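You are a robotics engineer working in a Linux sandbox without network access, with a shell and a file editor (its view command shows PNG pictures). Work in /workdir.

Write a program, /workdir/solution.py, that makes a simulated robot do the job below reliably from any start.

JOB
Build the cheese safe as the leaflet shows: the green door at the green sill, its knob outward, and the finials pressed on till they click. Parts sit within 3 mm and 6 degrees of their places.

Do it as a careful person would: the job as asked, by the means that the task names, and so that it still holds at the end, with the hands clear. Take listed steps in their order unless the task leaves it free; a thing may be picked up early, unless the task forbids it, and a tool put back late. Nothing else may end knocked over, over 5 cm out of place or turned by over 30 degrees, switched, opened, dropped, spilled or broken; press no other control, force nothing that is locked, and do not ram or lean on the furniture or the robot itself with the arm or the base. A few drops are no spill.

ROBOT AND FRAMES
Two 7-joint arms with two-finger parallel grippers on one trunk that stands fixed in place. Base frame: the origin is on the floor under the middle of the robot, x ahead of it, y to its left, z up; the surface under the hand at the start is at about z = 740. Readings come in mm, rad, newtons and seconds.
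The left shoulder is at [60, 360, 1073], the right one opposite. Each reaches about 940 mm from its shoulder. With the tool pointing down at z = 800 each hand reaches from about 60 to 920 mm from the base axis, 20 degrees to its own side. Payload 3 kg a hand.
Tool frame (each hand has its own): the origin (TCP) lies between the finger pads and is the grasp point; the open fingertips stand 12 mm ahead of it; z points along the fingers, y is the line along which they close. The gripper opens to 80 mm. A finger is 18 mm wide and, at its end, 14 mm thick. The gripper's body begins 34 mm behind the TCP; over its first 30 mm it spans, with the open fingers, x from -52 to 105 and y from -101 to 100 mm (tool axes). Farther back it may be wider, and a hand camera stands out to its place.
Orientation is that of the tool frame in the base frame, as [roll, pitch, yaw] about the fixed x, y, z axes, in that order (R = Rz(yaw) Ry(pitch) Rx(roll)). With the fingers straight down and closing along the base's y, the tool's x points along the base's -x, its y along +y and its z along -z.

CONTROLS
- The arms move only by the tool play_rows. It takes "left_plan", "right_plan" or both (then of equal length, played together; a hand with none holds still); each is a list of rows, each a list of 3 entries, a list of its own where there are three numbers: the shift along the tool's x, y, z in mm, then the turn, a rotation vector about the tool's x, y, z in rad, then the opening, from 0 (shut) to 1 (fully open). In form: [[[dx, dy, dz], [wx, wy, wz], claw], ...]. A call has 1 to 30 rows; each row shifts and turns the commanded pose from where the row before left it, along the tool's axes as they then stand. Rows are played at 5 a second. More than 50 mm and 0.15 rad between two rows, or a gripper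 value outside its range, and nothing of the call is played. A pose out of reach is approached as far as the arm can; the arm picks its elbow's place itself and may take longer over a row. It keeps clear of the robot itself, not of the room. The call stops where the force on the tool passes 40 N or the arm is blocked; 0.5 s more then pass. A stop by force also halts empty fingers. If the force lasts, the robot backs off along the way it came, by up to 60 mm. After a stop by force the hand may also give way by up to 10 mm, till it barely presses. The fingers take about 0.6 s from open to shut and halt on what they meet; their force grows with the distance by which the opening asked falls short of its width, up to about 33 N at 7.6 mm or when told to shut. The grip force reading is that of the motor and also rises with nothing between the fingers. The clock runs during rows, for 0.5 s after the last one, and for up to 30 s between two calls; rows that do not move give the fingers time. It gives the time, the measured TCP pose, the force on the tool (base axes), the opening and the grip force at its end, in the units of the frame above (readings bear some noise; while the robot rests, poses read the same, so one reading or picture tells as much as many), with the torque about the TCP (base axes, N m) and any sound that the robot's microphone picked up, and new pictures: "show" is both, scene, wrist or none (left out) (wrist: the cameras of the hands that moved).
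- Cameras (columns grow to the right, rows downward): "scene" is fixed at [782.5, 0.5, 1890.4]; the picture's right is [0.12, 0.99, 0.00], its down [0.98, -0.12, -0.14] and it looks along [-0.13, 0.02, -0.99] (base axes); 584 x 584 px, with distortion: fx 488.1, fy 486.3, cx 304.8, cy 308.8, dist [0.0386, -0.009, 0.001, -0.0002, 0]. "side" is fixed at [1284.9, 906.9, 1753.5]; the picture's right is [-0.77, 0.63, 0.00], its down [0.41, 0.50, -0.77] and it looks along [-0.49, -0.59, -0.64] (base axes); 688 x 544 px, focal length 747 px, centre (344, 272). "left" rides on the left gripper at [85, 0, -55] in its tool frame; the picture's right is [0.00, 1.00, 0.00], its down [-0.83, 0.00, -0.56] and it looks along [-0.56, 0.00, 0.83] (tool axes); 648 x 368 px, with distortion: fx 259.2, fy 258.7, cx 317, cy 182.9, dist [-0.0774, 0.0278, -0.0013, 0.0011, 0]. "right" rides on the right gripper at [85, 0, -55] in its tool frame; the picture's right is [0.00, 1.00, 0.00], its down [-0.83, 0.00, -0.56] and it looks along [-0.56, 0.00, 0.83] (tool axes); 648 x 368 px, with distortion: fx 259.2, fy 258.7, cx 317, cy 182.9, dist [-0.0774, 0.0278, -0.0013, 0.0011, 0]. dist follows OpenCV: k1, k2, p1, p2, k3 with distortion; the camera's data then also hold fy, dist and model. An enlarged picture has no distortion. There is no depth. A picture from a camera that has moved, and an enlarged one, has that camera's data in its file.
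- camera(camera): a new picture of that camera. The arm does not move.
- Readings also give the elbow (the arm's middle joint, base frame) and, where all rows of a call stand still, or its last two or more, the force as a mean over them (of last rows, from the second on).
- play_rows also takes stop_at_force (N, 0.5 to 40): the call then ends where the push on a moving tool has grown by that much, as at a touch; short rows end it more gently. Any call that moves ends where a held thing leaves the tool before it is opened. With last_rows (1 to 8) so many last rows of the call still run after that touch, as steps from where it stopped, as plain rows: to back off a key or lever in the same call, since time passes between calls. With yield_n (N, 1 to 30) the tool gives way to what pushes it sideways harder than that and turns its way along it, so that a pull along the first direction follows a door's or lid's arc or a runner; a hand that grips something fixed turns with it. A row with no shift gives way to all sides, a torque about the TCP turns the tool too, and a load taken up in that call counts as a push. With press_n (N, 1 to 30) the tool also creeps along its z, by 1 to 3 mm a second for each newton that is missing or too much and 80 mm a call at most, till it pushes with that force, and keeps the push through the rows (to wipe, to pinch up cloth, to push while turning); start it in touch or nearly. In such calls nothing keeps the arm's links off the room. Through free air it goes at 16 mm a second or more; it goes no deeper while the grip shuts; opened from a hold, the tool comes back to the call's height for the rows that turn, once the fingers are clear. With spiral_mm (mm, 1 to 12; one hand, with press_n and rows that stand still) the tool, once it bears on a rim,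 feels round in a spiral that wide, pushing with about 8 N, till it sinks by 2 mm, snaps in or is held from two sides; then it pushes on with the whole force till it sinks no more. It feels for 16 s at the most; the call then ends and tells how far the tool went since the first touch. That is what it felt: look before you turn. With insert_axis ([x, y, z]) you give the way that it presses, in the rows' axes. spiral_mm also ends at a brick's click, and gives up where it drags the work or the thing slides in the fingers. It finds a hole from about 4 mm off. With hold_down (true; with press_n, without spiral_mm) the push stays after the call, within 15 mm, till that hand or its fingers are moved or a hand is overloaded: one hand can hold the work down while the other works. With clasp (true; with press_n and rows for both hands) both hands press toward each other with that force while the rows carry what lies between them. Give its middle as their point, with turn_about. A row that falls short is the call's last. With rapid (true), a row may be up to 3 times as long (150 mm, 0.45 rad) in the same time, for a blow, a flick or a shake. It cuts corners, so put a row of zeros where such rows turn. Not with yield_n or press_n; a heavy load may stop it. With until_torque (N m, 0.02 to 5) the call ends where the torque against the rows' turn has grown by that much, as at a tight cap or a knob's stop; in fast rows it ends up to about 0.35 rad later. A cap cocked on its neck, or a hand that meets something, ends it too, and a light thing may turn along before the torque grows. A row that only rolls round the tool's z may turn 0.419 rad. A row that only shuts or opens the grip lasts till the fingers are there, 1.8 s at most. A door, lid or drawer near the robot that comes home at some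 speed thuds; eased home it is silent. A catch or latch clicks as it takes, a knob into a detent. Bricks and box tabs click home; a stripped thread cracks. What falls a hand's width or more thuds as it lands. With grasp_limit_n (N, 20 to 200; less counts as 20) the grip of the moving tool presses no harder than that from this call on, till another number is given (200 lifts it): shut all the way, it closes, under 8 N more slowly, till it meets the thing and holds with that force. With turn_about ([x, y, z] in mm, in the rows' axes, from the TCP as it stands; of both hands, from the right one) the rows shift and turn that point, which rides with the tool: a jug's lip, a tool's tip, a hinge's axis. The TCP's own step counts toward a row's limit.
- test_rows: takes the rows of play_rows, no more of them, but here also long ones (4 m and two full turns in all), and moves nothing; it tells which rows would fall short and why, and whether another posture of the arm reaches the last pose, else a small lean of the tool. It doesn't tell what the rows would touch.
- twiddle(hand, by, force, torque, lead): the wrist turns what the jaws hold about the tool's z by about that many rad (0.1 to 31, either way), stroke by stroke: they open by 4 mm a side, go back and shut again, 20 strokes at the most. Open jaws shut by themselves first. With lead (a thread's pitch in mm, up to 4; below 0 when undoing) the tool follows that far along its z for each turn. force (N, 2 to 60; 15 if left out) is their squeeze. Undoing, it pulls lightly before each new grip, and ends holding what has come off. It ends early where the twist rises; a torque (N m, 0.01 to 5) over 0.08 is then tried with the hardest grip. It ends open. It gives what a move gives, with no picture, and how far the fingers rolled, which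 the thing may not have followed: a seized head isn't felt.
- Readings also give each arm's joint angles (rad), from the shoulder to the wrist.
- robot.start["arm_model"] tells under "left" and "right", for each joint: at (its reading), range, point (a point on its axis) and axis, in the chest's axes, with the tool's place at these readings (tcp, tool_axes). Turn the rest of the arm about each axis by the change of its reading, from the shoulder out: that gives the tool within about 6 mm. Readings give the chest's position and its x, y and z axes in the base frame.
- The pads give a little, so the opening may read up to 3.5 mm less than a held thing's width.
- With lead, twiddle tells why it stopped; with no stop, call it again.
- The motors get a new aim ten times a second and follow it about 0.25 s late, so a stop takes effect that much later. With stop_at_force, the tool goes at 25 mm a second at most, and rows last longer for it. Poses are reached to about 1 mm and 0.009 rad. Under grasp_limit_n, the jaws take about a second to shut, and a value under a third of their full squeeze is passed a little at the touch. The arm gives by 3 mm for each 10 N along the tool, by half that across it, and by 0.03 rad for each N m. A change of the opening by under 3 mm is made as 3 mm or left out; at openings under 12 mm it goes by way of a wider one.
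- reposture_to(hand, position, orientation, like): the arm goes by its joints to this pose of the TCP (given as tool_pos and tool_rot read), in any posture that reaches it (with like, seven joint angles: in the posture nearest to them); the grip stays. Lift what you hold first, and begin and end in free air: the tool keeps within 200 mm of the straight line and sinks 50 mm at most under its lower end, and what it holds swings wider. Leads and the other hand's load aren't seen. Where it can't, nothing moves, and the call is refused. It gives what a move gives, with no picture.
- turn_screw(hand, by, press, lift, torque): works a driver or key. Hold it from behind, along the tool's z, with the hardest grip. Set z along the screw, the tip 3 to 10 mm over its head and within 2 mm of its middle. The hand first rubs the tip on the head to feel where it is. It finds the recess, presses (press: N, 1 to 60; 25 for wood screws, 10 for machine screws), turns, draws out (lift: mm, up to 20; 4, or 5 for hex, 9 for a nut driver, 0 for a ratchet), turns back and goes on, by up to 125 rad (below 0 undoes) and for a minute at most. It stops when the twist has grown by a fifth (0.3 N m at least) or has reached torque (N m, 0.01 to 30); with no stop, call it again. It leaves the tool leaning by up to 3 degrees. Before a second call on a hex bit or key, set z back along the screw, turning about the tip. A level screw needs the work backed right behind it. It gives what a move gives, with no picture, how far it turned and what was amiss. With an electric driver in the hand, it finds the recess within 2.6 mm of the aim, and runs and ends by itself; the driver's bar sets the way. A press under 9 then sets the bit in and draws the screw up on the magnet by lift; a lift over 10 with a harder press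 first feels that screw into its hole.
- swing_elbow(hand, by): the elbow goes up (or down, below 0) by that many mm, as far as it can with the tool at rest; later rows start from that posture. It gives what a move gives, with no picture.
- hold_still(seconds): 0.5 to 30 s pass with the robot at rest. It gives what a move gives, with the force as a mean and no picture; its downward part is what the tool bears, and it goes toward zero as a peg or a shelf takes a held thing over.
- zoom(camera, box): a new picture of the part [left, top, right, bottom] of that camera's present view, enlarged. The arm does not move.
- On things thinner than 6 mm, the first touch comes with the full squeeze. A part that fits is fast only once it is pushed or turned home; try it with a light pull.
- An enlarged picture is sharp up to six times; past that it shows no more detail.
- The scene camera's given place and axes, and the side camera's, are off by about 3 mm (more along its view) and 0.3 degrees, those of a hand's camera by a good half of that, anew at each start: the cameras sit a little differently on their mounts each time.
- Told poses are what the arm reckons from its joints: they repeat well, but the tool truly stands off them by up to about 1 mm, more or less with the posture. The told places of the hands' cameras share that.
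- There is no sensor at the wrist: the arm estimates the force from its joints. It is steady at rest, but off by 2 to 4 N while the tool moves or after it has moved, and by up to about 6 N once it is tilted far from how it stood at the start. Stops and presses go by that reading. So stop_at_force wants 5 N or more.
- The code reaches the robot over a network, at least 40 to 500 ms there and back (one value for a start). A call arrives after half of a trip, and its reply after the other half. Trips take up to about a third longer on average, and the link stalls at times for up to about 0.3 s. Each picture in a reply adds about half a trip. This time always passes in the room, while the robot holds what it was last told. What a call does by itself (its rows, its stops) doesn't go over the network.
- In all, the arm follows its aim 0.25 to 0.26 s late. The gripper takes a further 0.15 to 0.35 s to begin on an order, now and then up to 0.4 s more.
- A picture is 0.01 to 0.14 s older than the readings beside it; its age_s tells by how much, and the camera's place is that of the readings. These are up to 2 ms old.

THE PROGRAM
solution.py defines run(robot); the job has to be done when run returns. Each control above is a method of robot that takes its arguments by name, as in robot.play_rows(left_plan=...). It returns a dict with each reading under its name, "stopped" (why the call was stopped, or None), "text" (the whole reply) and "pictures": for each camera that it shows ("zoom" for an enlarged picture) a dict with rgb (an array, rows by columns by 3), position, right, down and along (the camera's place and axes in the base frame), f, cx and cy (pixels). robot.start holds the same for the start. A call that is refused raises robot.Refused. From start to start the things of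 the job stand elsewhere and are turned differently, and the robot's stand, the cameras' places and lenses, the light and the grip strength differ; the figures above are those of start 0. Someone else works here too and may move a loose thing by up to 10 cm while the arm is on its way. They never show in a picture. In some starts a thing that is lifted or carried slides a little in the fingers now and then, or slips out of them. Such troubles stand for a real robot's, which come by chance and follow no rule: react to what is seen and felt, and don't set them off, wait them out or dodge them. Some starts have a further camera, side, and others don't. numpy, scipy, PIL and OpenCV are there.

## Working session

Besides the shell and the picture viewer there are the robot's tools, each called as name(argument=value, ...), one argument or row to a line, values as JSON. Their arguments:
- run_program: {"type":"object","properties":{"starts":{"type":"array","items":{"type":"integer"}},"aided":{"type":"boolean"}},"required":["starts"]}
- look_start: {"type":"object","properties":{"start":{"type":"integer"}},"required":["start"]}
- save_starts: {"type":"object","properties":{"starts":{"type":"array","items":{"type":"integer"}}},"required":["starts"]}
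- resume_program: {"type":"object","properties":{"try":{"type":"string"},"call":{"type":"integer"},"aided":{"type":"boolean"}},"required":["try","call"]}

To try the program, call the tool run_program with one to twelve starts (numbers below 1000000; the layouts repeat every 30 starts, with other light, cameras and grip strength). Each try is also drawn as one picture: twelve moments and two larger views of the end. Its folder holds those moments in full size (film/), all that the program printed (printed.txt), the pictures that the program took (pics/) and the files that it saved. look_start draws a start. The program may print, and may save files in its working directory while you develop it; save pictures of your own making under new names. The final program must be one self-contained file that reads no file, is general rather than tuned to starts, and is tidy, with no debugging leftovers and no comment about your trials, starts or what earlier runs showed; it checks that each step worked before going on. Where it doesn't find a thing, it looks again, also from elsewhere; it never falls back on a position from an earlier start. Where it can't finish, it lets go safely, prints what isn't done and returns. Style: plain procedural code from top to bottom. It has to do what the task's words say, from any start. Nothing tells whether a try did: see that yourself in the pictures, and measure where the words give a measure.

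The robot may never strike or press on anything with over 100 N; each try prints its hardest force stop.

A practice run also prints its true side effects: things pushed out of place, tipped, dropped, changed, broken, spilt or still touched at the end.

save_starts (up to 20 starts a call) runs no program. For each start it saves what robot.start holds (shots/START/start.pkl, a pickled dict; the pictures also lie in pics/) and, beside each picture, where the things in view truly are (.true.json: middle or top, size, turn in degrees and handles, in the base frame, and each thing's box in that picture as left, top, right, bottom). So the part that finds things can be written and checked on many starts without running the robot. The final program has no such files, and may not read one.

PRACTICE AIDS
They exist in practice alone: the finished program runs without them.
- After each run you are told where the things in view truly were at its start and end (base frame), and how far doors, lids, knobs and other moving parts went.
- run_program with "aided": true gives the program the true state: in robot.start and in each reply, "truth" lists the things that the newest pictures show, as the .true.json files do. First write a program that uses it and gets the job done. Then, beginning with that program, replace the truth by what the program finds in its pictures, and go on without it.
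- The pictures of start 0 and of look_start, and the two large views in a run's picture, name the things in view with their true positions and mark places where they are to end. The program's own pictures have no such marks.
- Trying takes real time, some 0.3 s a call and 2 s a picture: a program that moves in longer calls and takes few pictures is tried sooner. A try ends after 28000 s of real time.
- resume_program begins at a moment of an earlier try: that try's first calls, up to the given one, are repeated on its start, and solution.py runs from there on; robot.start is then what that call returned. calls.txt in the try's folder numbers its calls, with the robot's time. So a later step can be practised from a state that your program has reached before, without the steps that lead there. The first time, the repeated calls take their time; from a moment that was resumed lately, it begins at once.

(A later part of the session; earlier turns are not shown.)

```bash
cd /workdir && ls && wc -l src/*.py dev/*.py && cat build.sh && cat src/a_geometry.py src/b_vision.py
```

```text
__pycache__
base.py
build.sh
dev
dump.py
lib.py
pics
runs
sheet.py
shots
solution.py
src
src_v3
start0
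t1.py
t10.py
t11.py
t12.py
t13.py
t14.py
t15.py
t16.py
t17.py
t18.py
t19.py
t2.py
t20.py
t21.py
t22.py
t23.py
t3.py
t4.py
t5.py
t6.py
t7.py
t8.py
t9.py
t_kin.py
v1.py
vf.py
viz.py
  216 src/a_geometry.py
  216 src/b_vision.py
  146 src/c_search.py
  214 src/d_arm.py
  211 src/e_motion.py
  176 src/f_find.py
  416 src/g_job.py
   61 dev/a_log.py
   21 dev/b_truth.py
   42 dev/c_diag.py
    6 dev/d_stop.py
   12 dev/x_press.py
   20 dev/y_grip.py
 1757 total
#!/bin/bash
# build.sh [dev files...]
cd /workdir; cat src/*.py > solution.py; for f in "$@"; do cat dev/$f*.py >> solution.py; done; python -m py_compile solution.py && wc -l solution.py
from itertools import islice

import cv2
import numpy as np
from scipy.optimize import linear_sum_assignment
from scipy.spatial.transform import Rotation
from scipy.stats import qmc

# ---------------------------------------------------------------- poses (4 x 4, mm)

DEG = np.pi / 180
UP = np.array([0.0, 0.0, 1.0])


def frame(rotation=None, position=(0, 0, 0)):
    pose = np.eye(4)
    if rotation is not None:
        pose[:3, :3] = rotation
    pose[:3, 3] = position
    return pose


def shift(x, y, z):
    return frame(None, (x, y, z))


def turn(axis, degrees):
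    return frame(Rotation.from_euler(axis, degrees, degrees=True).as_matrix())


def raised(pose, height):
    return shift(0, 0, height) @ pose


def inverse(pose):
    return np.linalg.inv(pose)


def carry(pose, points):
    return np.asarray(points, float) @ pose[:3, :3].T + pose[:3, 3]


def carry_each(poses, point):
    return poses[:, :3, :3] @ point + poses[:, :3, 3]


def unit(vectors):
    vectors = np.asarray(vectors, float)
    return vectors / (np.linalg.norm(vectors, axis=-1, keepdims=True) + 1e-12)


def rotvec(rotation):
    return Rotation.from_matrix(rotation).as_rotvec()


def heading(pose):
    return np.arctan2(pose[1, 0], pose[0, 0]) / DEG


def lean(pose):
    return np.arccos(np.clip(pose[2, 2], -1, 1)) / DEG


def apart(a, b):
    """Distance (mm) and angle (degrees) between two poses."""
    return np.linalg.norm(a[:3, 3] - b[:3, 3]), np.linalg.norm(rotvec(a[:3, :3].T @ b[:3, :3])) / DEG


def along(axis, position, x_near=(1.0, 0.0, 0.0)):
    """The pose at position whose z is axis and whose x is nearest to x_near."""
    z = unit(axis)
    y = np.cross(z, x_near)
    y = unit(y if np.linalg.norm(y) > 1e-3 else np.cross(z, [0.3, 0.5, 0.8]))
    return frame(np.column_stack([np.cross(y, z), y, z]), position)


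# ---------------------------------------------------------------- shapes
# A shape has straight edges, turned solids (axis point and a profile of radius, height), and
# boxes (pose, half sizes) that stand for it where it hides things or is in the way.

def box(xs, ys, zs):
    spans = np.array([xs, ys, zs], float)
    return shift(*spans.mean(1)), np.abs(spans[:, 1] - spans[:, 0]) / 2


def placed(pose, boxes):
    return [(pose @ centre, half) for centre, half in boxes]


def outline(points):
    points = np.array(points, float)
    return list(np.stack([points, np.roll(points, -1, 0)], 1))


def rectangle(xs, ys):
    return [(xs[0], ys[0]), (xs[1], ys[0]), (xs[1], ys[1]), (xs[0], ys[1])]


def level(corners, z):
    return outline([(x, y, z) for x, y in corners])


def prism(corners, low, high):
    return level(corners, low) + level(corners, high) + [np.array([(x, y, low), (x, y, high)]) for x, y in corners]


def circle(x, y, z, radius):
    return level([(x + radius * np.cos(a), y + radius * np.sin(a)) for a in np.arange(20) * 18 * DEG], z)


def shape(edges=(), boxes=(), turned=(), bulk=()):
    """bulk: further boxes, around the turned solids, that are in the way but hide nothing."""
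    return {"edges": np.array(edges, float).reshape(-1, 2, 3), "boxes": list(boxes),
            "turned": [(np.array(at, float), np.array(profile, float)) for at, profile in turned],
            "bulk": list(boxes) + list(bulk)}


def combined(parts):
    """One shape made of several (shape, pose); turned solids must stand upright in it."""
    return {"edges": np.concatenate([carry(pose, model["edges"]) for model, pose in parts]),
            "boxes": [b for model, pose in parts for b in placed(pose, model["boxes"])],
            "turned": [(carry(pose, at), profile) for model, pose in parts for at, profile in model["turned"]],
            "bulk": [b for model, pose in parts for b in placed(pose, model["bulk"])]}


def corners_of(boxes):
    signs = np.array([(x, y, z) for x in (-1, 1) for y in (-1, 1) for z in (-1, 1)])
    return np.concatenate([carry(pose, signs * half) for pose, half in boxes])


TABLE = 740.0
PITCH = 80.0          # from the middle of the safe to a post, along each axis
FLOOR_THICK = 24.0
BOARD_THICK = 12.0
TENON = 12.0
POST_HIGH = 140.0     # from shoulder to shoulder
PIN_TOP = 168.0
PANEL_HIGH = 138.0
ROOF_THICK = 12.0
FINIAL_HIGH = 33.0
CORNERS = [(-PITCH, -PITCH), (PITCH, -PITCH), (PITCH, PITCH), (-PITCH, PITCH)]

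# Floor: origin in the middle of its top, x toward the sill.
FLOOR = shape(
    prism(rectangle((-105, 105), (-105, 105)), -FLOOR_THICK, 0) + level(rectangle((-58, 58), (-58, 58)), 0)
    + level(rectangle((89, 105), (-50, 50)), 0.2)
    + [e for x, y in CORNERS for e in level(rectangle((x - 7.25, x + 7.25), (y - 7.25, y + 7.25)), 0)],
    [box((-105, 105), (-105, 105), (-FLOOR_THICK, 0))])

# Post: origin in the middle of its lower shoulder, grooves toward +x and +y.
POST = shape(
    prism([(-12, -12), (12, -12), (12, -3.8), (6, -3.8), (6, 3.8), (12, 3.8), (12, 12), (3.8, 12), (3.8, 6),
           (-3.8, 6), (-3.8, 12), (-12, 12)], 0, POST_HIGH) + prism(rectangle((-7, 7), (-7, 7)), 1 - TENON, 0),
    [box((-12, 6), (-12, 6), (0, POST_HIGH)), box((-12, 12), (-12, -3.8), (0, POST_HIGH)),
     box((-12, -3.8), (-12, 12), (0, POST_HIGH)), box((3.8, 12), (3.8, 12), (0, POST_HIGH)),
     box((-7, 7), (-7, 7), (-TENON, 0))],
    [((0, 0, 0), [(5, POST_HIGH), (5, PIN_TOP - 3), (3, PIN_TOP)])],
    [box((-5, 5), (-5, 5), (POST_HIGH, PIN_TOP))])

# Panel and door: origin in the middle of the lower edge, x across it (toward the door's knob).
PANEL_EDGES = (prism(rectangle((-3, 3), (-73, 73)), 4, PANEL_HIGH - 4) + prism(rectangle((-3, 3), (-57, 57)), 16, 122)
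               + level(rectangle((-2, 2), (-71, 71)), 0) + level(rectangle((-2, 2), (-71, 71)), PANEL_HIGH))
PANEL_RAILS = [box((-3, 3), (-73, -57), (4, 134)), box((-3, 3), (57, 73), (4, 134)),
               box((-3, 3), (-73, 73), (4, 16)), box((-3, 3), (-73, 73), (122, 134)), box((-0.4, 0.4), (-60, 60), (14, 124))]
PANEL_SLAB = box((-3, 3), (-73, 73), (0, PANEL_HIGH))
PANEL = shape(PANEL_EDGES, PANEL_RAILS, (), [PANEL_SLAB])
KNOB_EDGES = [carry(shift(0, 0, 129) @ turn("y", 90), e) for e in circle(0, 0, 9.3, 5.7) + circle(0, 0, 14, 5.7)]
KNOB_EDGES += [np.array([(x0, side * y, 129), (x1, side * y, 129)]) for side in (-1, 1) for x0, x1, y in ((3, 9, 2.5), (10, 13.5, 6))]
DOOR = shape(PANEL_EDGES + KNOB_EDGES, PANEL_RAILS + [box((10, 13.5), (-4, 4), (125, 133))], (), [PANEL_SLAB, box((3, 15), (-6, 6), (123, 135))])
KNOB = shape(KNOB_EDGES, DOOR["boxes"])

# Roof: origin in the middle of its underside.
ROOF = shape(
    prism(rectangle((-105, 105), (-105, 105)), 0, ROOF_THICK) + [e for x, y in CORNERS for e in circle(x, y, ROOF_THICK, 6)],
    [box((-105, 105), (-105, 105), (0, ROOF_THICK))],
    [((0, 0, 0), [(20, 12), (20, 15), (13, 15.5), (13, 44), (17, 47), (14.5, 54), (12, 55)])],
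    [box((-17, 17), (-17, 17), (12, 55))])

# Finial: origin in the middle of its foot, z toward its head.
FINIAL_PROFILE = [(11, 0), (12, 1.5), (12, 18), (9.1, 21), (11, 26), (8.1, 31.2)]
FINIAL = shape(circle(0, 0, 0, 5.4), (), [((0, 0, 0), FINIAL_PROFILE)], [box((-11, 11), (-11, 11), (0, FINIAL_HIGH))])
FINIAL_RIMS = np.array([circle(0, 0, z, radius) for radius, z in FINIAL_PROFILE])[:, :, 0]
FINIAL_MIDDLE = np.array([0.0, 0.0, 15.0])

# Rack: origin on the table under its middle, x along the rows of slots, y toward the posts' row.
RACK_SLOTS = (-105, -35, 35, 105)
RACK = shape(
    prism(rectangle((-140, 140), (-135, 135)), 0, BOARD_THICK) + prism(rectangle((-125, 125), (80, 120)), BOARD_THICK, 26)
    + prism(rectangle((-125, 125), (-125, 45)), BOARD_THICK, 28),
    [box((-140, 140), (-135, 135), (0, BOARD_THICK)), box((-125, 125), (80, 120), (0, 26)),
     box((-125, 125), (-125, 45), (0, 28))])

# Roof board: origin on the table under its middle, x toward the finials' end.
BOARD = shape(prism(rectangle((-150, 150), (-125, 125)), 0, BOARD_THICK), [box((-150, 150), (-125, 125), (0, BOARD_THICK))],
              (), [box((-120, 60), (-90, 90), (0, BOARD_THICK + 10))])

# Leaflet: origin on the table under its middle, x toward its printed side; it leans back.
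LEAFLET = shape(outline([(96, -210, 1), (96, 210, 1), (-38, 210, 265), (-38, -210, 265)]), (), (),
                [box((-110, 110 - 40 * k), (-225, 225), (0, 70 * (k + 1))) for k in range(4)])

SHAPES = {"floor": FLOOR, "post": POST, "panel": PANEL, "door": DOOR, "roof": ROOF, "finial": FINIAL,
          "rack": RACK, "board": BOARD, "leaflet": LEAFLET}

# The hand, in the tool's frame.
OPEN = 80.0
FINGER_EDGES = np.array([
    [(8.6, 9.35, 9.8), (8.6, 9.35, -4.6)], [(9.0, 14.2, 8.3), (8.8, 14.3, -4.6)], [(8.5, 9.0, 10.35), (8.5, 2.0, 10.35)],
    [(8.8, 14.3, -5.2), (8.8, 9.6, -5.2)], [(8.3, 8.0, -5.35), (-7.7, 8.0, -5.35)], [(-8.1, 7.6, -5.35), (-8.1, 1.0, -5.35)]])
PALM = [box((-20, 20), (-102, 102), (-60, -34)), box((-28, 28), (-104, 104), (-110, -60)),
        box((-53, -28), (-19, 19), (-84, -42)), (shift(93, 0, -64) @ turn("y", -34), np.array([14.0, 15.0, 16.0])),
        box((28, 90), (-15, 15), (-100, -66)), box((-70, 70), (-70, 70), (-160, -108))]


def finger_boxes(width):
    return [box((-x, x), side * (width / 2 + np.array(ys)), zs) for side in (-1, 1)
            for x, ys, zs in ((9, (0, 14), (-6, 12)), (11, (8, 27), (-34, -5)))]


# ---------------------------------------------------------------- pictures

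def as_view(picture, correction=(0, 0, 0)):
    """A picture with its camera's pose; correction moves the camera along its own axes."""
    axes = np.column_stack([picture["right"], picture["down"], picture["along"]])
    rgb = np.asarray(picture["rgb"])
    return {"pose": frame(Rotation.from_matrix(axes).as_matrix(), picture["position"]) @ shift(*correction),
            "f": np.array([picture["f"], picture.get("fy", picture["f"])]), "c": np.array([picture["cx"], picture["cy"]]),
            "dist": picture.get("dist"), "size": np.array(rgb.shape[1::-1]),
            "rgb": cv2.GaussianBlur(rgb.astype(np.float32), (0, 0), 0.6)}


def project(view, points):
    """Pixels of points in the base frame; those behind the camera land far outside."""
    local = (np.asarray(points, float) - view["pose"][:3, 3]) @ view["pose"][:3, :3]
    depth = np.maximum(local[..., 2], 1.0)
    x, y = local[..., 0] / depth, local[..., 1] / depth
    if view["dist"] is not None:
        k1, k2, p1, p2, k3 = view["dist"]
        r2 = np.minimum(x * x + y * y, 3.0)
        gain = 1 + r2 * (k1 + r2 * (k2 + r2 * k3))
        x, y = x * gain + 2 * p1 * x * y + p2 * (r2 + 2 * x * x), y * gain + p1 * (r2 + 2 * y * y) + 2 * p2 * x * y
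    pixels = np.stack([x, y], -1) * view["f"] + view["c"]
    return np.where(local[..., 2:] > 1.0, np.clip(pixels, -1e4, 1e4), -1e4)


def sight_line(view, pixel):
    flat = (np.asarray(pixel, float) - view["c"]) / view["f"]
    if view["dist"] is not None:
        flat = cv2.undistortPoints(flat.reshape(1, 1, 2), np.eye(3), np.array(view["dist"], float)).ravel()
    return unit(view["pose"][:3, :3] @ [flat[0], flat[1], 1.0])


def inside(view, pixels, border=2):
    return np.all((pixels > border) & (pixels < view["size"] - border), -1)


def sample(image, pixels):
    """Image values at an (n, m, 2) array of pixel places."""
    grid = (pixels - 0.5).astype(np.float32)
    return cv2.remap(image, grid[..., 0], grid[..., 1], cv2.INTER_LINEAR, borderMode=cv2.BORDER_REPLICATE)


def green(rgb):
    """How green each colour is, from 0 to 1."""
    return np.clip(10 * (rgb[..., 1] - np.maximum(rgb[..., 0], rgb[..., 2])) / (rgb[..., 1] + 12), 0, 1)


def cool(rgb):
    """How far each colour is from that of wood, from 0 to 1."""
    return np.clip(7 * ((rgb[..., 1] + 4) / (rgb[..., 0] + 6) - 0.76), 0, 1)


def white(rgb):
    return np.clip(5 * (rgb.min(-1) / (rgb.max(-1) + 20) - 0.5), 0, 1)


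def hidden(eye, points, boxes):
    """Which points lie behind or inside one of the boxes, seen from eye."""
    if not len(boxes) or not len(points):
        return np.zeros(len(points), bool)
    poses, halves = np.array([b[0] for b in boxes]), np.array([b[1] for b in boxes]) - 0.15
    start = np.einsum("bji,bj->bi", poses[:, :3, :3], eye - poses[:, :3, 3])[:, None]
    way = (points - eye) @ poses[:, :3, :3]
    way[np.abs(way) < 1e-9] = 1e-9
    a, b = (-halves[:, None] - start) / way, (halves[:, None] - start) / way
    enter, leave = np.minimum(a, b).max(-1), np.maximum(a, b).min(-1)
    return ((enter < leave) & (enter < 1) & (leave > 0)).any(0)


def behind_turned(eye, points, at, profile):
    """Which points are hidden by a turned solid; all in the solid's own frame."""
    steps = np.concatenate([np.arange(0.5, 6, 0.75), np.arange(6, 60, 2.0)])
    way = points[:, None] + unit(eye - points)[:, None] * steps[:, None] - at
    radius = np.interp(way[..., 2], profile[:, 1], profile[:, 0], left=0, right=0)
    return (np.hypot(way[..., 0], way[..., 1]) < radius - 0.12).any(1)


def turned_edges(eye, at, profile):
    """The rims of a turned solid and the lines where it turns away from the eye."""
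    edges = [e for radius, z in profile for e in circle(at[0], at[1], at[2] + z, radius)]
    eye = eye - at
    for (r0, z0), (r1, z1) in zip(profile, profile[1:]):
        cosine = (r0 + (r1 - r0) * (eye[2] - z0) / (z1 - z0)) / max(np.hypot(eye[0], eye[1]), 1e-6)
        if abs(cosine) < 1:
            for side in (-1, 1):
                a = np.arctan2(eye[1], eye[0]) + side * np.arccos(cosine)
                edges.append(at + np.array([[r * np.cos(a), r * np.sin(a), z] for r, z in ((r0, z0), (r1, z1))]))
    return edges


def edge_points(view, model, pose, others, most):
    """Points on the model's edges that this view can see, and the edges' directions there."""
    eye = view["pose"][:3, 3]
    own_eye = carry(inverse(pose), eye)
    edges = list(model["edges"]) + [e for at, profile in model["turned"] for e in turned_edges(own_eye, at, profile)]
    edges = np.array(edges)
    ends = carry(pose, edges)
    depth = np.maximum((ends - eye) @ view["pose"][:3, 2], 20.0)
    across = np.linalg.norm(np.cross(ends[:, 1] - ends[:, 0], unit(ends.mean(1) - eye)), axis=1)
    length = across * view["f"][0] / depth.mean(1)
    count = np.clip(np.ceil(length / 5), 1, 150).astype(int)
    which = np.repeat(np.arange(len(edges)), count)
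    part = np.concatenate([(np.arange(n) + 0.5) / n for n in count])[:, None]
    own = edges[which, 0] * (1 - part) + edges[which, 1] * part
    points = carry(pose, own)
    keep = np.flatnonzero(inside(view, project(view, points), 4) & (length[which] > 0.8))
    keep = keep[~hidden(eye, points[keep], placed(pose, model["boxes"]) + list(others) + view.get("hiders", []))]
    for at, profile in model["turned"]:
        keep = keep[~behind_turned(own_eye, own[keep], at, profile)]
    if len(keep) > most:
        keep = keep[np.linspace(0, len(keep) - 1, most).astype(int)]
    return points[keep], unit(ends[which[keep], 1] - ends[which[keep], 0])


def edges_near(view, pixels, normals, reach, most=8):
    """Across each point: how far off the strongest edges of the picture lie (px), and how marked they are (0 to 1)."""
    offsets = np.arange(-reach - 2, reach + 2.1, 0.5 if reach < 16 else 1.0)
    step = offsets[1] - offsets[0]
    line = pixels[:, None] + normals[:, None] * offsets[:, None]
    tangents = normals[:, None, ::-1] * [-1, 1]
    colours = np.mean([sample(view["rgb"], line + tangents * k) for k in (-3, -1.5, 0, 1.5, 3)], 0)
    span = int(round(1 / step))
    slope = np.zeros(colours.shape[:2])
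    slope[:, span:-span] = (np.linalg.norm(colours[:, 2 * span:] - colours[:, :-2 * span], axis=-1)
                            / (np.linalg.norm(colours[:, span:-span], axis=-1) + 50))
    left, mid, right = slope[:, :-2], slope[:, 1:-1], slope[:, 2:]
    peaks = np.where((mid > left) & (mid >= right) & (left > 0) & (right > 0) & inside(view, line[:, 1:-1], 1), mid, 0)
    best = np.argsort(-peaks, 1)[:, :most]
    left, mid, right, height = (np.take_along_axis(a, best, 1) for a in (left, mid, right, peaks))
    where = offsets[1:-1][best] + step * np.clip(0.5 * (left - right) / (left - 2 * mid + right - 1e-9), -0.5, 0.5)
    return where, height ** 2 / (height ** 2 + 0.04 ** 2)


def nudged(pose, axes, change):
    """The pose shifted by change[:3] and turned by change[3:] (rad), along and about the given axes."""
    return axes @ frame(Rotation.from_rotvec(change[3:]).as_matrix(), change[:3]) @ inverse(axes) @ pose


def edge_evidence(views, model, pose, axes, spread, others, most=450):
    """For each visible edge point: its motion across the edge per unit of spread, the picture's edges
    near it, and their strength. Distances count in units of what a good fit may miss by."""
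    moves, found, strengths = [], [], []
    for view in views:
        points, ways = edge_points(view, model, pose, others, most)
        if not len(points):
            continue
        pixels = project(view, points)
        normals = unit(project(view, points + 0.1 * ways) - pixels)[:, ::-1] * [-1, 1]
        motions = [np.tile(a, (len(points), 1)) for a in axes[:3, :3].T]
        motions += [np.cross(a, points - axes[:3, 3]) for a in axes[:3, :3].T]
        move = np.column_stack([((project(view, points + 1e-3 * m) - pixels) * normals).sum(1) * 1e3 for m in motions]) * spread
        depth = (points - view["pose"][:3, 3]) @ view["pose"][:3, 2]
        slack = np.hypot(0.45, 0.13 * view["f"][0] / depth)[:, None]
        reach = np.clip(np.percentile(np.linalg.norm(move, axis=1), 90) * 1.2 + 3 * slack.mean(), 3, 160)
        where, strength = edges_near(view, pixels, normals, int(reach))
        moves.append(move / slack)
        found.append(where / slack)
        strengths.append(strength)
    if not moves:
        return np.zeros((0, 6)), np.zeros((0, 8)), np.zeros((0, 8))
    return np.vstack(moves), np.vstack(found), np.vstack(strengths)


def settle(moves, found, strengths, guesses, widths, middle):
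    """Lets each guess slide to the nearest agreement of model and picture; gives the guesses and, for a shift
    along each axis, the share of the edges that would tell of it and that the pictures bear out."""
    weight = 40.0 / len(moves)
    for width in widths:
        miss = found[None] - (guesses @ moves.T)[..., None]
        pull = strengths * np.exp(-0.5 * (miss / width) ** 2)
        nearest = pull.argmax(-1)[..., None]
        miss, pull = np.take_along_axis(miss, nearest, -1)[..., 0], np.take_along_axis(pull, nearest, -1)[..., 0]
        stiff = np.einsum("gn,ni,nj->gij", pull * weight / width ** 2, moves, moves) + 2 * np.eye(6)
        force = (pull * weight / width ** 2 * miss) @ moves + 2 * (middle - guesses)
        guesses = guesses + np.linalg.solve(stiff, force[..., None])[..., 0]
    return guesses, pull @ (np.abs(moves[:, :3]) / np.abs(moves[:, :3]).sum(0))


def fit(views, model, pose, spread, axes=None, others=()):
    """The pose near the given one at which the model's edges lie on the pictures' edges, and how well they do (0 to 1).
    spread: how far it may be off along (mm) and about (degrees) the axes; others: boxes that may hide it."""
    axes = pose if axes is None else axes
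    spread = np.array(spread, float) * [1, 1, 1, DEG, DEG, DEG] + 1e-6
    moves, found, strengths = edge_evidence(views, model, pose, axes, spread, others)
    if len(moves) < 12:
        return pose, 0.0
    trials = np.vstack([np.zeros(6), qmc.Sobol(6, seed=1).random_base2(12) * 2 - 1])
    sizes = np.sqrt((moves ** 2).mean(0))
    width = 1.5
    while np.prod(np.maximum(sizes / width, 1)) > len(trials) / 4:
        width *= 1.15
    few = np.linspace(0, len(moves) - 1, min(len(moves), 250)).astype(int)
    grid = np.arange(-200, 201) * width / 4
    table = (strengths[few, :, None] * np.exp(-0.5 * ((found[few, :, None] - grid) / width) ** 2)).max(1)
    cells = np.clip(np.rint(trials @ moves[few].T * 4 / width).astype(int) + 200, 0, 400)
    best = np.argsort(-table[np.arange(len(few)), cells].mean(1))[:40]
    widths = np.concatenate([np.geomspace(width, 1.2, 8), [1.2, 1.2]])
    guesses, support = settle(moves[few], found[few], strengths[few], np.vstack([trials[best], trials[:1]]), widths, 0)
    change = guesses[np.argmax(support.mean(1) - 0.01 * (guesses ** 2).sum(1))]
    for widths in ((2.5, 2, 1.5, 1.2), (1.5, 1.2, 1.2)):
        now = nudged(pose, axes, change * spread)
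        moves, found, strengths = edge_evidence(views, model, now, nudged(axes, axes, change * spread), spread * 0.1, others)
        if len(moves) < 12:
            return now, 0.0
        step, support = settle(moves * 10, found, strengths, np.zeros((1, 6)), widths, -change)
        change = change + step[0]
    return nudged(pose, axes, change * spread), float(support.min())


def best_fit(views, model, starts, spread, axes=None, others=()):
    """The best of the fits from several poses; the first has a small lead. Given axes ride along with the thing."""
    fits = [fit(views, model, start, spread, None if axes is None else start @ inverse(starts[0]) @ axes, others) for start in starts]
    return fits[np.argmax([support + 0.03 * (k == 0) for k, (_, support) in enumerate(fits)])]
```

```bash
cd /workdir && cat src/c_search.py src/d_arm.py
```

```text
# ---------------------------------------------------------------- searching the table

CELL = 3.0
GRID = np.stack(np.meshgrid(np.arange(150, 1080, CELL), np.arange(-690, 690, CELL), indexing="ij"), -1)
RIM = 80              # cells of padding round the maps


def from_above(view, z):
    """The picture laid out on the level plane at z, and where it covers that plane."""
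    pixels = project(view, np.dstack([GRID, np.full(GRID.shape[:2], z)]))
    return sample(view["rgb"], pixels), inside(view, pixels, 3)


def edge_maps(views, z):
    """For twelve directions: how well the views show an edge that runs that way, in the plane at z."""
    maps = np.zeros((12,) + GRID.shape[:2], np.float32)
    for view in views:
        rgb, seen = from_above(view, z)
        scale = (np.linalg.norm(rgb, axis=-1, keepdims=True) + 50) * 4
        gx, gy = (cv2.Sobel(rgb, cv2.CV_32F, dx, dy) / scale for dx, dy in ((0, 1), (1, 0)))
        xx, xy, yy = (gx * gx).sum(-1), (gx * gy).sum(-1), (gy * gy).sum(-1)
        for k in range(12):
            across = ((yy - xx) * np.cos(k * 30 * DEG) - 2 * xy * np.sin(k * 30 * DEG)) / (xx + yy + 0.07 ** 2)
            across = (np.maximum(across, 0) ** 2 * seen).astype(np.float32)
            maps[k] += across - cv2.blur(across, (11, 11))
    return maps / len(views)


def colour_map(views, z, colour):
    return np.mean([colour(rgb) * seen for rgb, seen in (from_above(view, z) for view in views)], 0).astype(np.float32)


def peaks_of(score, count, spacing):
    score, cells = score.copy(), []
    for _ in range(count):
        cells.append(np.unravel_index(score.argmax(), score.shape))
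        score[np.linalg.norm(GRID - GRID[cells[-1]], axis=-1) < spacing] = -np.inf
    return cells


def search(views, model, rest, yaws, marks=(), colour=green, near=None):
    """A few poses at which a thing may be that rests like rest, turned by one of the yaws; the likeliest first.
    marks are points on it that have the colour; near is a point and a radius."""
    edges = carry(rest, model["edges"])
    edges = edges[np.abs(edges[:, 0, 2] - edges[:, 1, 2]) < 1]
    ways = edges[:, 1] - edges[:, 0]
    lengths = np.linalg.norm(ways, axis=1)
    places = np.linspace(0, lengths.sum(), 600, endpoint=False)
    which = np.searchsorted(np.cumsum(lengths), places, side="right")
    points = edges[which, 1] - unit(ways[which]) * (np.cumsum(lengths)[which] - places)[:, None]
    shown = np.flatnonzero(~hidden(9000 * UP, points + 2 * UP, [(pose, half + 1) for pose, half in placed(rest, model["boxes"])]))
    shown = shown[np.linspace(0, len(shown) - 1, 110).astype(int)]
    points, angles = points[shown], np.arctan2(ways[which[shown], 1], ways[which[shown], 0]) / DEG
    marks = carry(rest, np.reshape(marks, (-1, 3)))
    edge_planes = {z: np.pad(edge_maps(views, z), ((0, 0), (RIM, RIM), (RIM, RIM))) for z in set(np.rint(points[:, 2] / 2) * 2)}
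    mark_planes = {z: np.pad(colour_map(views, z, colour), RIM) for z in set(marks[:, 2])}
    rows, columns = GRID.shape[:2]
    best, best_yaw = np.full((rows, columns), -np.inf), np.zeros((rows, columns))
    for yaw in yaws:
        layers = [edge_planes[np.rint(p[2] / 2) * 2][int(np.rint((a + yaw) / 15)) % 12] for p, a in zip(points, angles)]
        layers += [mark_planes[p[2]] for p in marks]
        cells = np.rint(carry(turn("z", yaw), np.vstack([points, marks]))[:, :2] / CELL).astype(int) + RIM
        sums = np.zeros((2, rows, columns), np.float32)
        for k, (layer, (i, j)) in enumerate(zip(layers, cells)):
            sums[int(k >= len(points))] += layer[i:i + rows, j:j + columns]
        score = sums[0] / len(points) * (0.3 + sums[1] / len(marks) if len(marks) else 1)
        best_yaw[score > best] = yaw
        best = np.maximum(best, score)
    if near:
        best[np.linalg.norm(GRID - near[0][:2], axis=-1) > near[1]] = -np.inf
    return [shift(*GRID[cell], 0) @ turn("z", best_yaw[cell]) @ rest for cell in peaks_of(best, 4, 20)]


def colour_at(views, points, colour=green, boxes=()):
    """The mean of a colour measure at the points, over all views that see them."""
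    values = [[]]
    for view in views:
        pixels = project(view, points)
        seen = inside(view, pixels) & ~hidden(view["pose"][:3, 3], points, list(boxes) + view.get("hiders", []))
        values.append(colour(sample(view["rgb"], pixels[None]))[0, seen])
    values = np.concatenate(values)
    return values.mean() if len(values) else 0.0


def green_spots(views, z, boxes):
    """The middles of finial-sized green spots near the plane at z that do not lie behind one of the boxes."""
    total, count = np.zeros((2,) + GRID.shape[:2], np.float32)
    points = np.dstack([GRID, np.full(GRID.shape[:2], z)])
    for view in views:
        rgb, seen = from_above(view, z)
        value = green(rgb) * seen
        cells = np.nonzero(cv2.dilate(value, np.ones((3, 3))) > 0.3)
        seen[cells] &= ~hidden(view["pose"][:3, 3], points[cells], list(boxes) + view.get("hiders", []))
        total += value * seen
        count += seen
    value = total / np.maximum(count, 1.5)
    score = cv2.GaussianBlur(value, (0, 0), 2) - cv2.GaussianBlur(value, (0, 0), 8)
    return [points[cell] for cell in peaks_of(score, 8, 22) if score[cell] > 0.2]


def green_patch(view, point):
    """The green patch of the picture that lies nearest to the point, as a mask, or None."""
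    mask = cv2.morphologyEx((green(cv2.GaussianBlur(view["rgb"], (0, 0), 1.2)) > 0.3).astype(np.uint8), cv2.MORPH_CLOSE, np.ones((7, 7)))
    count, labels, stats, middles = cv2.connectedComponentsWithStats(mask)
    scale = view["f"][0] / np.linalg.norm(point - view["pose"][:3, 3])
    fitting = [k for k in range(1, count) if 200 < stats[k, cv2.CC_STAT_AREA] / scale ** 2 < 2200]
    if not fitting:
        return None
    return labels == min(fitting, key=lambda k: np.linalg.norm(middles[k] - project(view, point)))


def finial_overlap(view, mask, pose):
    """How well a finial at this pose would cover the mask, from 0 to 1."""
    rims = project(view, carry(pose, FINIAL_RIMS)) / 4
    drawn = np.zeros(mask.shape, np.uint8)
    for k in range(len(rims) - 1):
        cv2.fillConvexPoly(drawn, cv2.convexHull((rims[k:k + 2].reshape(-1, 2) * 16 - 8).astype(np.int32)), 1, shift=4)
    return (drawn & mask).sum() / max((drawn | mask).sum(), 1)


def finial_in(views, point):
    """The pose of the finial that the views show near the point, however it lies, or None.
    The cameras are shifted so that their lines of sight to it meet."""
    masks = [green_patch(view, point) for view in views]
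    if any(mask is None for mask in masks):
        return None
    lines = [sight_line(view, np.argwhere(mask).mean(0)[::-1] + 0.5) for view, mask in zip(views, masks)]
    across = [np.eye(3) - np.outer(line, line) for line in lines]
    middle = np.linalg.solve(sum(across) + 1e-3 * np.eye(3), sum(a @ view["pose"][:3, 3] for a, view in zip(across, views)) + 1e-3 * point)
    views = [dict(view, pose=shift(*(a @ (middle - view["pose"][:3, 3]))) @ view["pose"]) for a, view in zip(across, views)]
    masks = [mask[2::4, 2::4].astype(np.uint8) for mask in masks]
    poses = [along((turn("z", yaw) @ turn("y", tip))[:3, 2], middle) @ shift(*-FINIAL_MIDDLE)
             for tip in range(0, 181, 15) for yaw in range(0, 360, 15 if 0 < tip < 180 else 360)]
    poses.sort(key=lambda pose: -sum(finial_overlap(view, mask, pose) for view, mask in zip(views, masks)))
    flipped = [pose @ shift(*FINIAL_MIDDLE) @ turn("x", 180) @ shift(*-FINIAL_MIDDLE) for pose in poses[:2]]
    fits = [fit(views, FINIAL, pose, (3, 3, 3, 12, 12, 0), pose @ shift(*FINIAL_MIDDLE)) for pose in poses[:3] + flipped]
    pose, support = max(fits, key=lambda found: found[1])
    return pose if support > 0.3 else None


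def agreement(views, model, pose, others=()):
    """The number of the model's edge points that the views bear out, less a toll on each one."""
    _, found, strengths = edge_evidence(views, model, pose, pose, np.full(6, 1e-6), others, most=5000)
    return ((strengths * np.exp(-0.5 * (found / 1.5) ** 2)).max(1) - 0.35).sum()


# ---------------------------------------------------------------- the arms' reach and room

HANDS = ("left", "right")
STATE = {}            # the robot, its last reading, and what is kept for each hand
THINGS = {}           # name -> kind, pose, and the thing or hand that bears it
REST_POSTURE = np.array([0.0, 0.0, 0.0, 1.9, 0.0, 1.2, -0.8])
HIGH = TABLE + 330    # where an empty hand travels
CLEAR = TABLE + 250   # where its fingers are over everything but the leaflet
DOWN = turn("y", 180)  # fingers down, camera toward the robot
NEAR = 30.0           # gaps wider than this are not worked out


def arm_model(start, hand):
    model, chest = start["arm_model"][hand], frame(np.array(start["chest axes"]).T, start["chest position"])
    return {"at": np.array(model["at"]), "range": np.array(model["range"]), "points": carry(chest, model["point"]),
            "axes": unit(model["axis"]) @ chest[:3, :3].T, "tool": chest @ frame(np.array(model["tool_axes"]).T, model["tcp"])}


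def arm_at(arm, postures):
    """For n postures: a point on each joint's axis, the axes, and the tool's pose."""
    angles = (postures - arm["at"])[..., None, None]
    cross = np.cross(np.eye(3), arm["axes"][:, None])
    joints = np.tile(np.eye(4), (len(postures), 7, 1, 1))
    joints[..., :3, :3] += np.sin(angles) * cross + (1 - np.cos(angles)) * (cross @ cross)
    joints[..., :3, 3] = arm["points"] - (joints[..., :3, :3] @ arm["points"][..., None])[..., 0]
    for k in range(1, 7):
        joints[:, k] = joints[:, k - 1] @ joints[:, k]
    points = (joints[..., :3, :3] @ arm["points"][..., None])[..., 0] + joints[..., :3, 3]
    return points, (joints[..., :3, :3] @ arm["axes"][..., None])[..., 0], joints[:, 6] @ arm["tool"]


def follow(arm, postures, poses, rounds, toward=None):
    """The postures that reach the poses with the least joint motion (or nearest to toward), and by how many mm they miss."""
    for k in range(rounds + 1):
        points, axes, tools = arm_at(arm, postures)
        spin = Rotation.from_matrix(poses[:, :3, :3] @ tools[:, :3, :3].transpose(0, 2, 1)).as_rotvec()
        error = np.hstack([(poses[:, :3, 3] - tools[:, :3, 3]) / 1000, spin])
        if k == rounds:
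            return postures, np.linalg.norm(error * [1000, 1000, 1000, 200, 200, 200], axis=1)
        columns = np.concatenate([np.cross(axes, tools[:, None, :3, 3] - points) / 1000, axes], 2)
        drift = 0.3 * (toward - postures) * [1, 1, 1, 0, 1, 0, 0] if toward is not None and k < rounds - 3 else 0 * postures
        wanted = error[..., None] - columns.transpose(0, 2, 1) @ drift[..., None]
        step = drift + (columns @ np.linalg.solve(columns.transpose(0, 2, 1) @ columns + 1e-4 * np.eye(6), wanted))[..., 0]
        step /= np.maximum(np.abs(step).max(1, keepdims=True) / 0.6, 1)
        postures = np.clip(postures + step, *arm["range"].T)


def strain(arm, postures, miss):
    """A cost for postures near a joint's end or full stretch; infinite where they will not do."""
    room = np.minimum(postures - arm["range"][:, 0], arm["range"][:, 1] - postures)
    room[:, 3] = np.minimum(room[:, 3], postures[:, 3] - 0.6)
    room[:, 6] -= 0.15
    cost = (np.maximum(0.6 - room, 0) ** 2).sum(1) * 8
    return np.where((miss < 2) & (room.min(1) > 0.13), cost, np.inf)


def postures_for(arm, poses):
    """For each pose a few postures, the elbow further in or out and the wrist either way round, and their strain."""
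    seeds = np.array([REST_POSTURE + [-0.6 * swing, 0.3, swing, -0.2, 0, 0, roll] for swing in (0, -0.8, 0.8) for roll in (-1.5, 1.5)])
    seeds = np.tile(seeds, (len(poses), 1))
    postures, miss = follow(arm, seeds, np.repeat(poses, 6, 0), 16, seeds)
    cost = strain(arm, postures, miss) + 0.3 * postures[:, 2] ** 2 + 0.1 * postures[:, 4] ** 2
    return postures.reshape(-1, 6, 7), cost.reshape(-1, 6)


def gaps(poses, boxes, obstacles):
    """For each pose, the least gap between the boxes that ride on it and the obstacles (below 0: they overlap)."""
    least = np.full(len(poses), NEAR)
    a, half_a = poses[:, None] @ np.array([b[0] for b in boxes]), np.array([b[1] for b in boxes])
    b, half_b = np.array([b[0] for b in obstacles]), np.array([b[1] for b in obstacles])
    span_a, span_b = (np.abs(a[..., :3, :3]) @ half_a[..., None])[..., 0], (np.abs(b[:, :3, :3]) @ half_b[..., None])[..., 0]
    n, i, j = np.nonzero((np.abs(a[:, :, None, :3, 3] - b[:, :3, 3]) < span_a[:, :, None] + span_b + NEAR).all(-1))
    own, other = a[n, i, :3, :3], b[j, :3, :3]
    own_axes, other_axes = own.transpose(0, 2, 1), other.transpose(0, 2, 1)
    axes = unit(np.concatenate([own_axes, other_axes, np.cross(own_axes[:, :, None], other_axes[:, None]).reshape(-1, 9, 3)], 1))
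    gap = (np.abs(axes @ (a[n, i, :3, 3] - b[j, :3, 3])[..., None]) - np.abs(axes @ own) @ half_a[i, :, None]
           - np.abs(axes @ other) @ half_b[j, :, None])[..., 0]
    np.minimum.at(least, n, np.where(np.abs(axes).sum(-1) > 0.5, gap, -np.inf).max(1))
    return least


def link_gaps(arm, postures, obstacles):
    """The least gap between the obstacles and the wrist and forearm."""
    points, axes, tools = arm_at(arm, postures)
    least = np.full(len(postures), NEAR)
    for z, link in ((tools[:, :3, 2], box((-135, 135), (-55, 55), (-55, 55))),
                    (unit(points[:, 4] - points[:, 3]), box((-60, 60), (-125, 125), (-420, 55)))):
        y = unit(axes[:, 5] - z * (axes[:, 5] * z).sum(1, keepdims=True))
        poses = np.tile(np.eye(4), (len(postures), 1, 1))
        poses[:, :3] = np.stack([np.cross(y, z), y, z, points[:, 5]], -1)
        least = np.minimum(least, gaps(poses, [link], obstacles))
    return least


def obstacles_but(*names):
    things = [t for name, t in THINGS.items() if name not in names and t["on"] not in HANDS]
    return [box((200, 1400), (-900, 900), (TABLE - 100, TABLE))] + [b for t in things for b in placed(t["pose"], SHAPES[t["kind"]]["bulk"])]


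def sweep(a, b, long_way, count):
    """count poses on the way from a to b, which turns about the upright the short or the long way round."""
    spin = Rotation.from_matrix(b[:3, :3] @ a[:3, :3].T)
    z, w = spin.as_quat()[2:]
    yaw = (2 * np.arctan2(z, w) + np.pi) % (2 * np.pi) - np.pi
    tip = (Rotation.from_rotvec(-yaw * UP) * spin).as_rotvec()
    yaw -= 2 * np.pi * np.copysign(long_way, yaw)
    parts = np.arange(1, count + 1)[:, None] / count
    poses = np.tile(np.eye(4), (count, 1, 1))
    poses[:, :3, :3] = (Rotation.from_rotvec(parts * yaw * UP) * Rotation.from_rotvec(parts * tip)).as_matrix() @ a[:3, :3]
    poses[:, :3, 3] = a[:3, 3] + parts * (b[:3, 3] - a[:3, 3])
    return poses


def at_height(pose, z):
    return raised(pose, z - pose[2, 3])


def aloft(hand, pose):
    """The pose raised to travelling height and, far out, drawn in toward the shoulder."""
    out = (pose[:3, 3] - STATE["arm"][hand]["points"][1]) * [1, 1, 0]
    return shift(*-unit(out) * np.clip(np.linalg.norm(out) - 660, 0, 90)) @ at_height(pose, HIGH + 80 * (lean(pose @ DOWN) > 45))


def hand_gaps(poses, opening, obstacles):
    """The least gap round the hand as it comes down on each pose; the fingers may come closer than its body."""
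    way = np.concatenate([shift(0, 0, height) @ poses for height in (0, 15, 35, 60, 90)])
    least = np.minimum(gaps(way, PALM, obstacles), gaps(way, finger_boxes(opening), obstacles) + 3)
    return least.reshape(5, -1).min(0)


def pose_costs(hand, poses, opening, obstacles):
    """What it costs this hand to stand at each pose."""
    gap = hand_gaps(poses, opening, obstacles)
    free = np.flatnonzero(gap > 4)
    cost = np.full(len(poses), np.inf)
    if len(free):
        postures, costs = postures_for(STATE["arm"][hand], poses[free])
        found = np.isfinite(costs)
        costs[found] += np.where(link_gaps(STATE["arm"][hand], postures[found], obstacles) > 10, 0, np.inf)
        cost[free] = costs.min(1) + 4 / gap[free]
    return cost


def path_costs(hand, postures, paths, obstacles):
    """What it costs to follow each path of poses from its posture, as the arm would."""
    arm, cost = STATE["arm"][hand], np.zeros(len(paths))
    for k in range(paths.shape[1]):
        live = np.flatnonzero(np.isfinite(cost))
        if len(live):
            postures[live], miss = follow(arm, postures[live], paths[live, k], 3)
            gap = link_gaps(arm, postures[live], obstacles)
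            cost[live] = np.where(gap > 10, np.maximum(cost[live], strain(arm, postures[live], miss)), np.inf)
    return cost


def variety(size):
    """Random costs, so that a step that keeps failing is tried in other ways."""
    return STATE["dice"].random(size) * np.clip(STATE["setbacks"] - 1, 0, 3)


def carrying_height(name, option):
    """The tool's height at which the gripped thing passes over all others but the leaflet."""
    corners = carry(inverse(option["grip"]), corners_of(SHAPES[THINGS[name]["kind"]]["bulk"]))
    hangs = -min((corners @ option[end][2, :3]).min() for end in ("pick", "place"))
    return max(corners_of(obstacles_but(name, "leaflet"))[:, 2].max() + 30 + hangs, CLEAR + 10)


def carry_plans(name, grips, goals, thick, spare):
    """Yields ways to take a thing to one of the goals, the easiest first. The jaws open by spare more than thick.
    grips: (cost, the tool's pose on the thing, the thing's turns that leave it looking the same); goals: (cost, pose, label)."""
    obstacles, thing, options = obstacles_but(name), THINGS[name], []
    for hand in HANDS if goals else ():
        for grip_cost, grip, turns in grips:
            picks = thing["pose"] @ turns @ grip
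            places = np.concatenate([goal @ turns @ grip for _, goal, _ in goals])
            pick_costs = pose_costs(hand, picks, thick + spare, obstacles)
            if not np.isfinite(pick_costs).any():
                continue
            costs = grip_cost + pick_costs[:, None] + pose_costs(hand, places, thick + spare, obstacles)
            costs += np.repeat([cost for cost, _, _ in goals], len(turns)) + variety(costs.shape)
            costs += 0.1 * (3 - np.einsum("aij,bij->ab", picks[:, :3, :3], places[:, :3, :3]))
            for a, b in zip(*np.nonzero(np.isfinite(costs))):
                options.append({"cost": costs[a, b], "hand": hand, "grip": grip, "pick": picks[a], "place": places[b],
                                "label": goals[b // len(turns)][2], "thick": thick, "opening": thick + spare})
    options.sort(key=lambda option: option["cost"])
    for first in range(0, min(len(options), 400), 40):
        plans = [plan for hand in HANDS for plan in with_paths(name, [o for o in options[first:first + 40] if o["hand"] == hand])]
        yield from sorted(plans, key=lambda plan: plan["cost"])[:4]


def with_paths(name, options):
    """Those options (of one hand) that can be carried through, each with its first posture and its way."""
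    if not options:
        return []
    hand, obstacles, plans = options[0]["hand"], obstacles_but(name), []
    postures, costs = postures_for(STATE["arm"][hand], np.array([aloft(hand, option["pick"]) for option in options]))
    for number, option in enumerate(options):
        high = carrying_height(name, option)
        lifted, over = at_height(option["pick"], high), at_height(option["place"], high)
        load = placed(inverse(option["grip"]), SHAPES[THINGS[name]["kind"]]["bulk"])
        for long_way in (0, 1):
            across = sweep(lifted, over, long_way, 14)
            if gaps(across, PALM + load, obstacles).min() > 10:
                stops = [aloft(hand, lifted), at_height(lifted, CLEAR), option["pick"], lifted, over, option["place"], at_height(over, CLEAR), aloft(hand, over)]
                path = np.concatenate([across if a is lifted else sweep(a, b, 0, 2) for a, b in zip(stops, stops[1:])])
                plans += [dict(option, number=number, posture=posture, high=high, across=across, path=path, cost=option["cost"] + 0.3 * cost + long_way)
                          for posture, cost in zip(postures[number], costs[number]) if np.isfinite(cost)]
    if not plans:
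        return []
    costs = path_costs(hand, np.array([plan["posture"] for plan in plans]), np.array([plan["path"] for plan in plans]), obstacles)
    plans = [dict(plan, cost=plan["cost"] + cost) for plan, cost in zip(plans, costs) if np.isfinite(cost)]
    return list({plan["number"]: plan for plan in sorted(plans, key=lambda plan: -plan["cost"])}.values())
```

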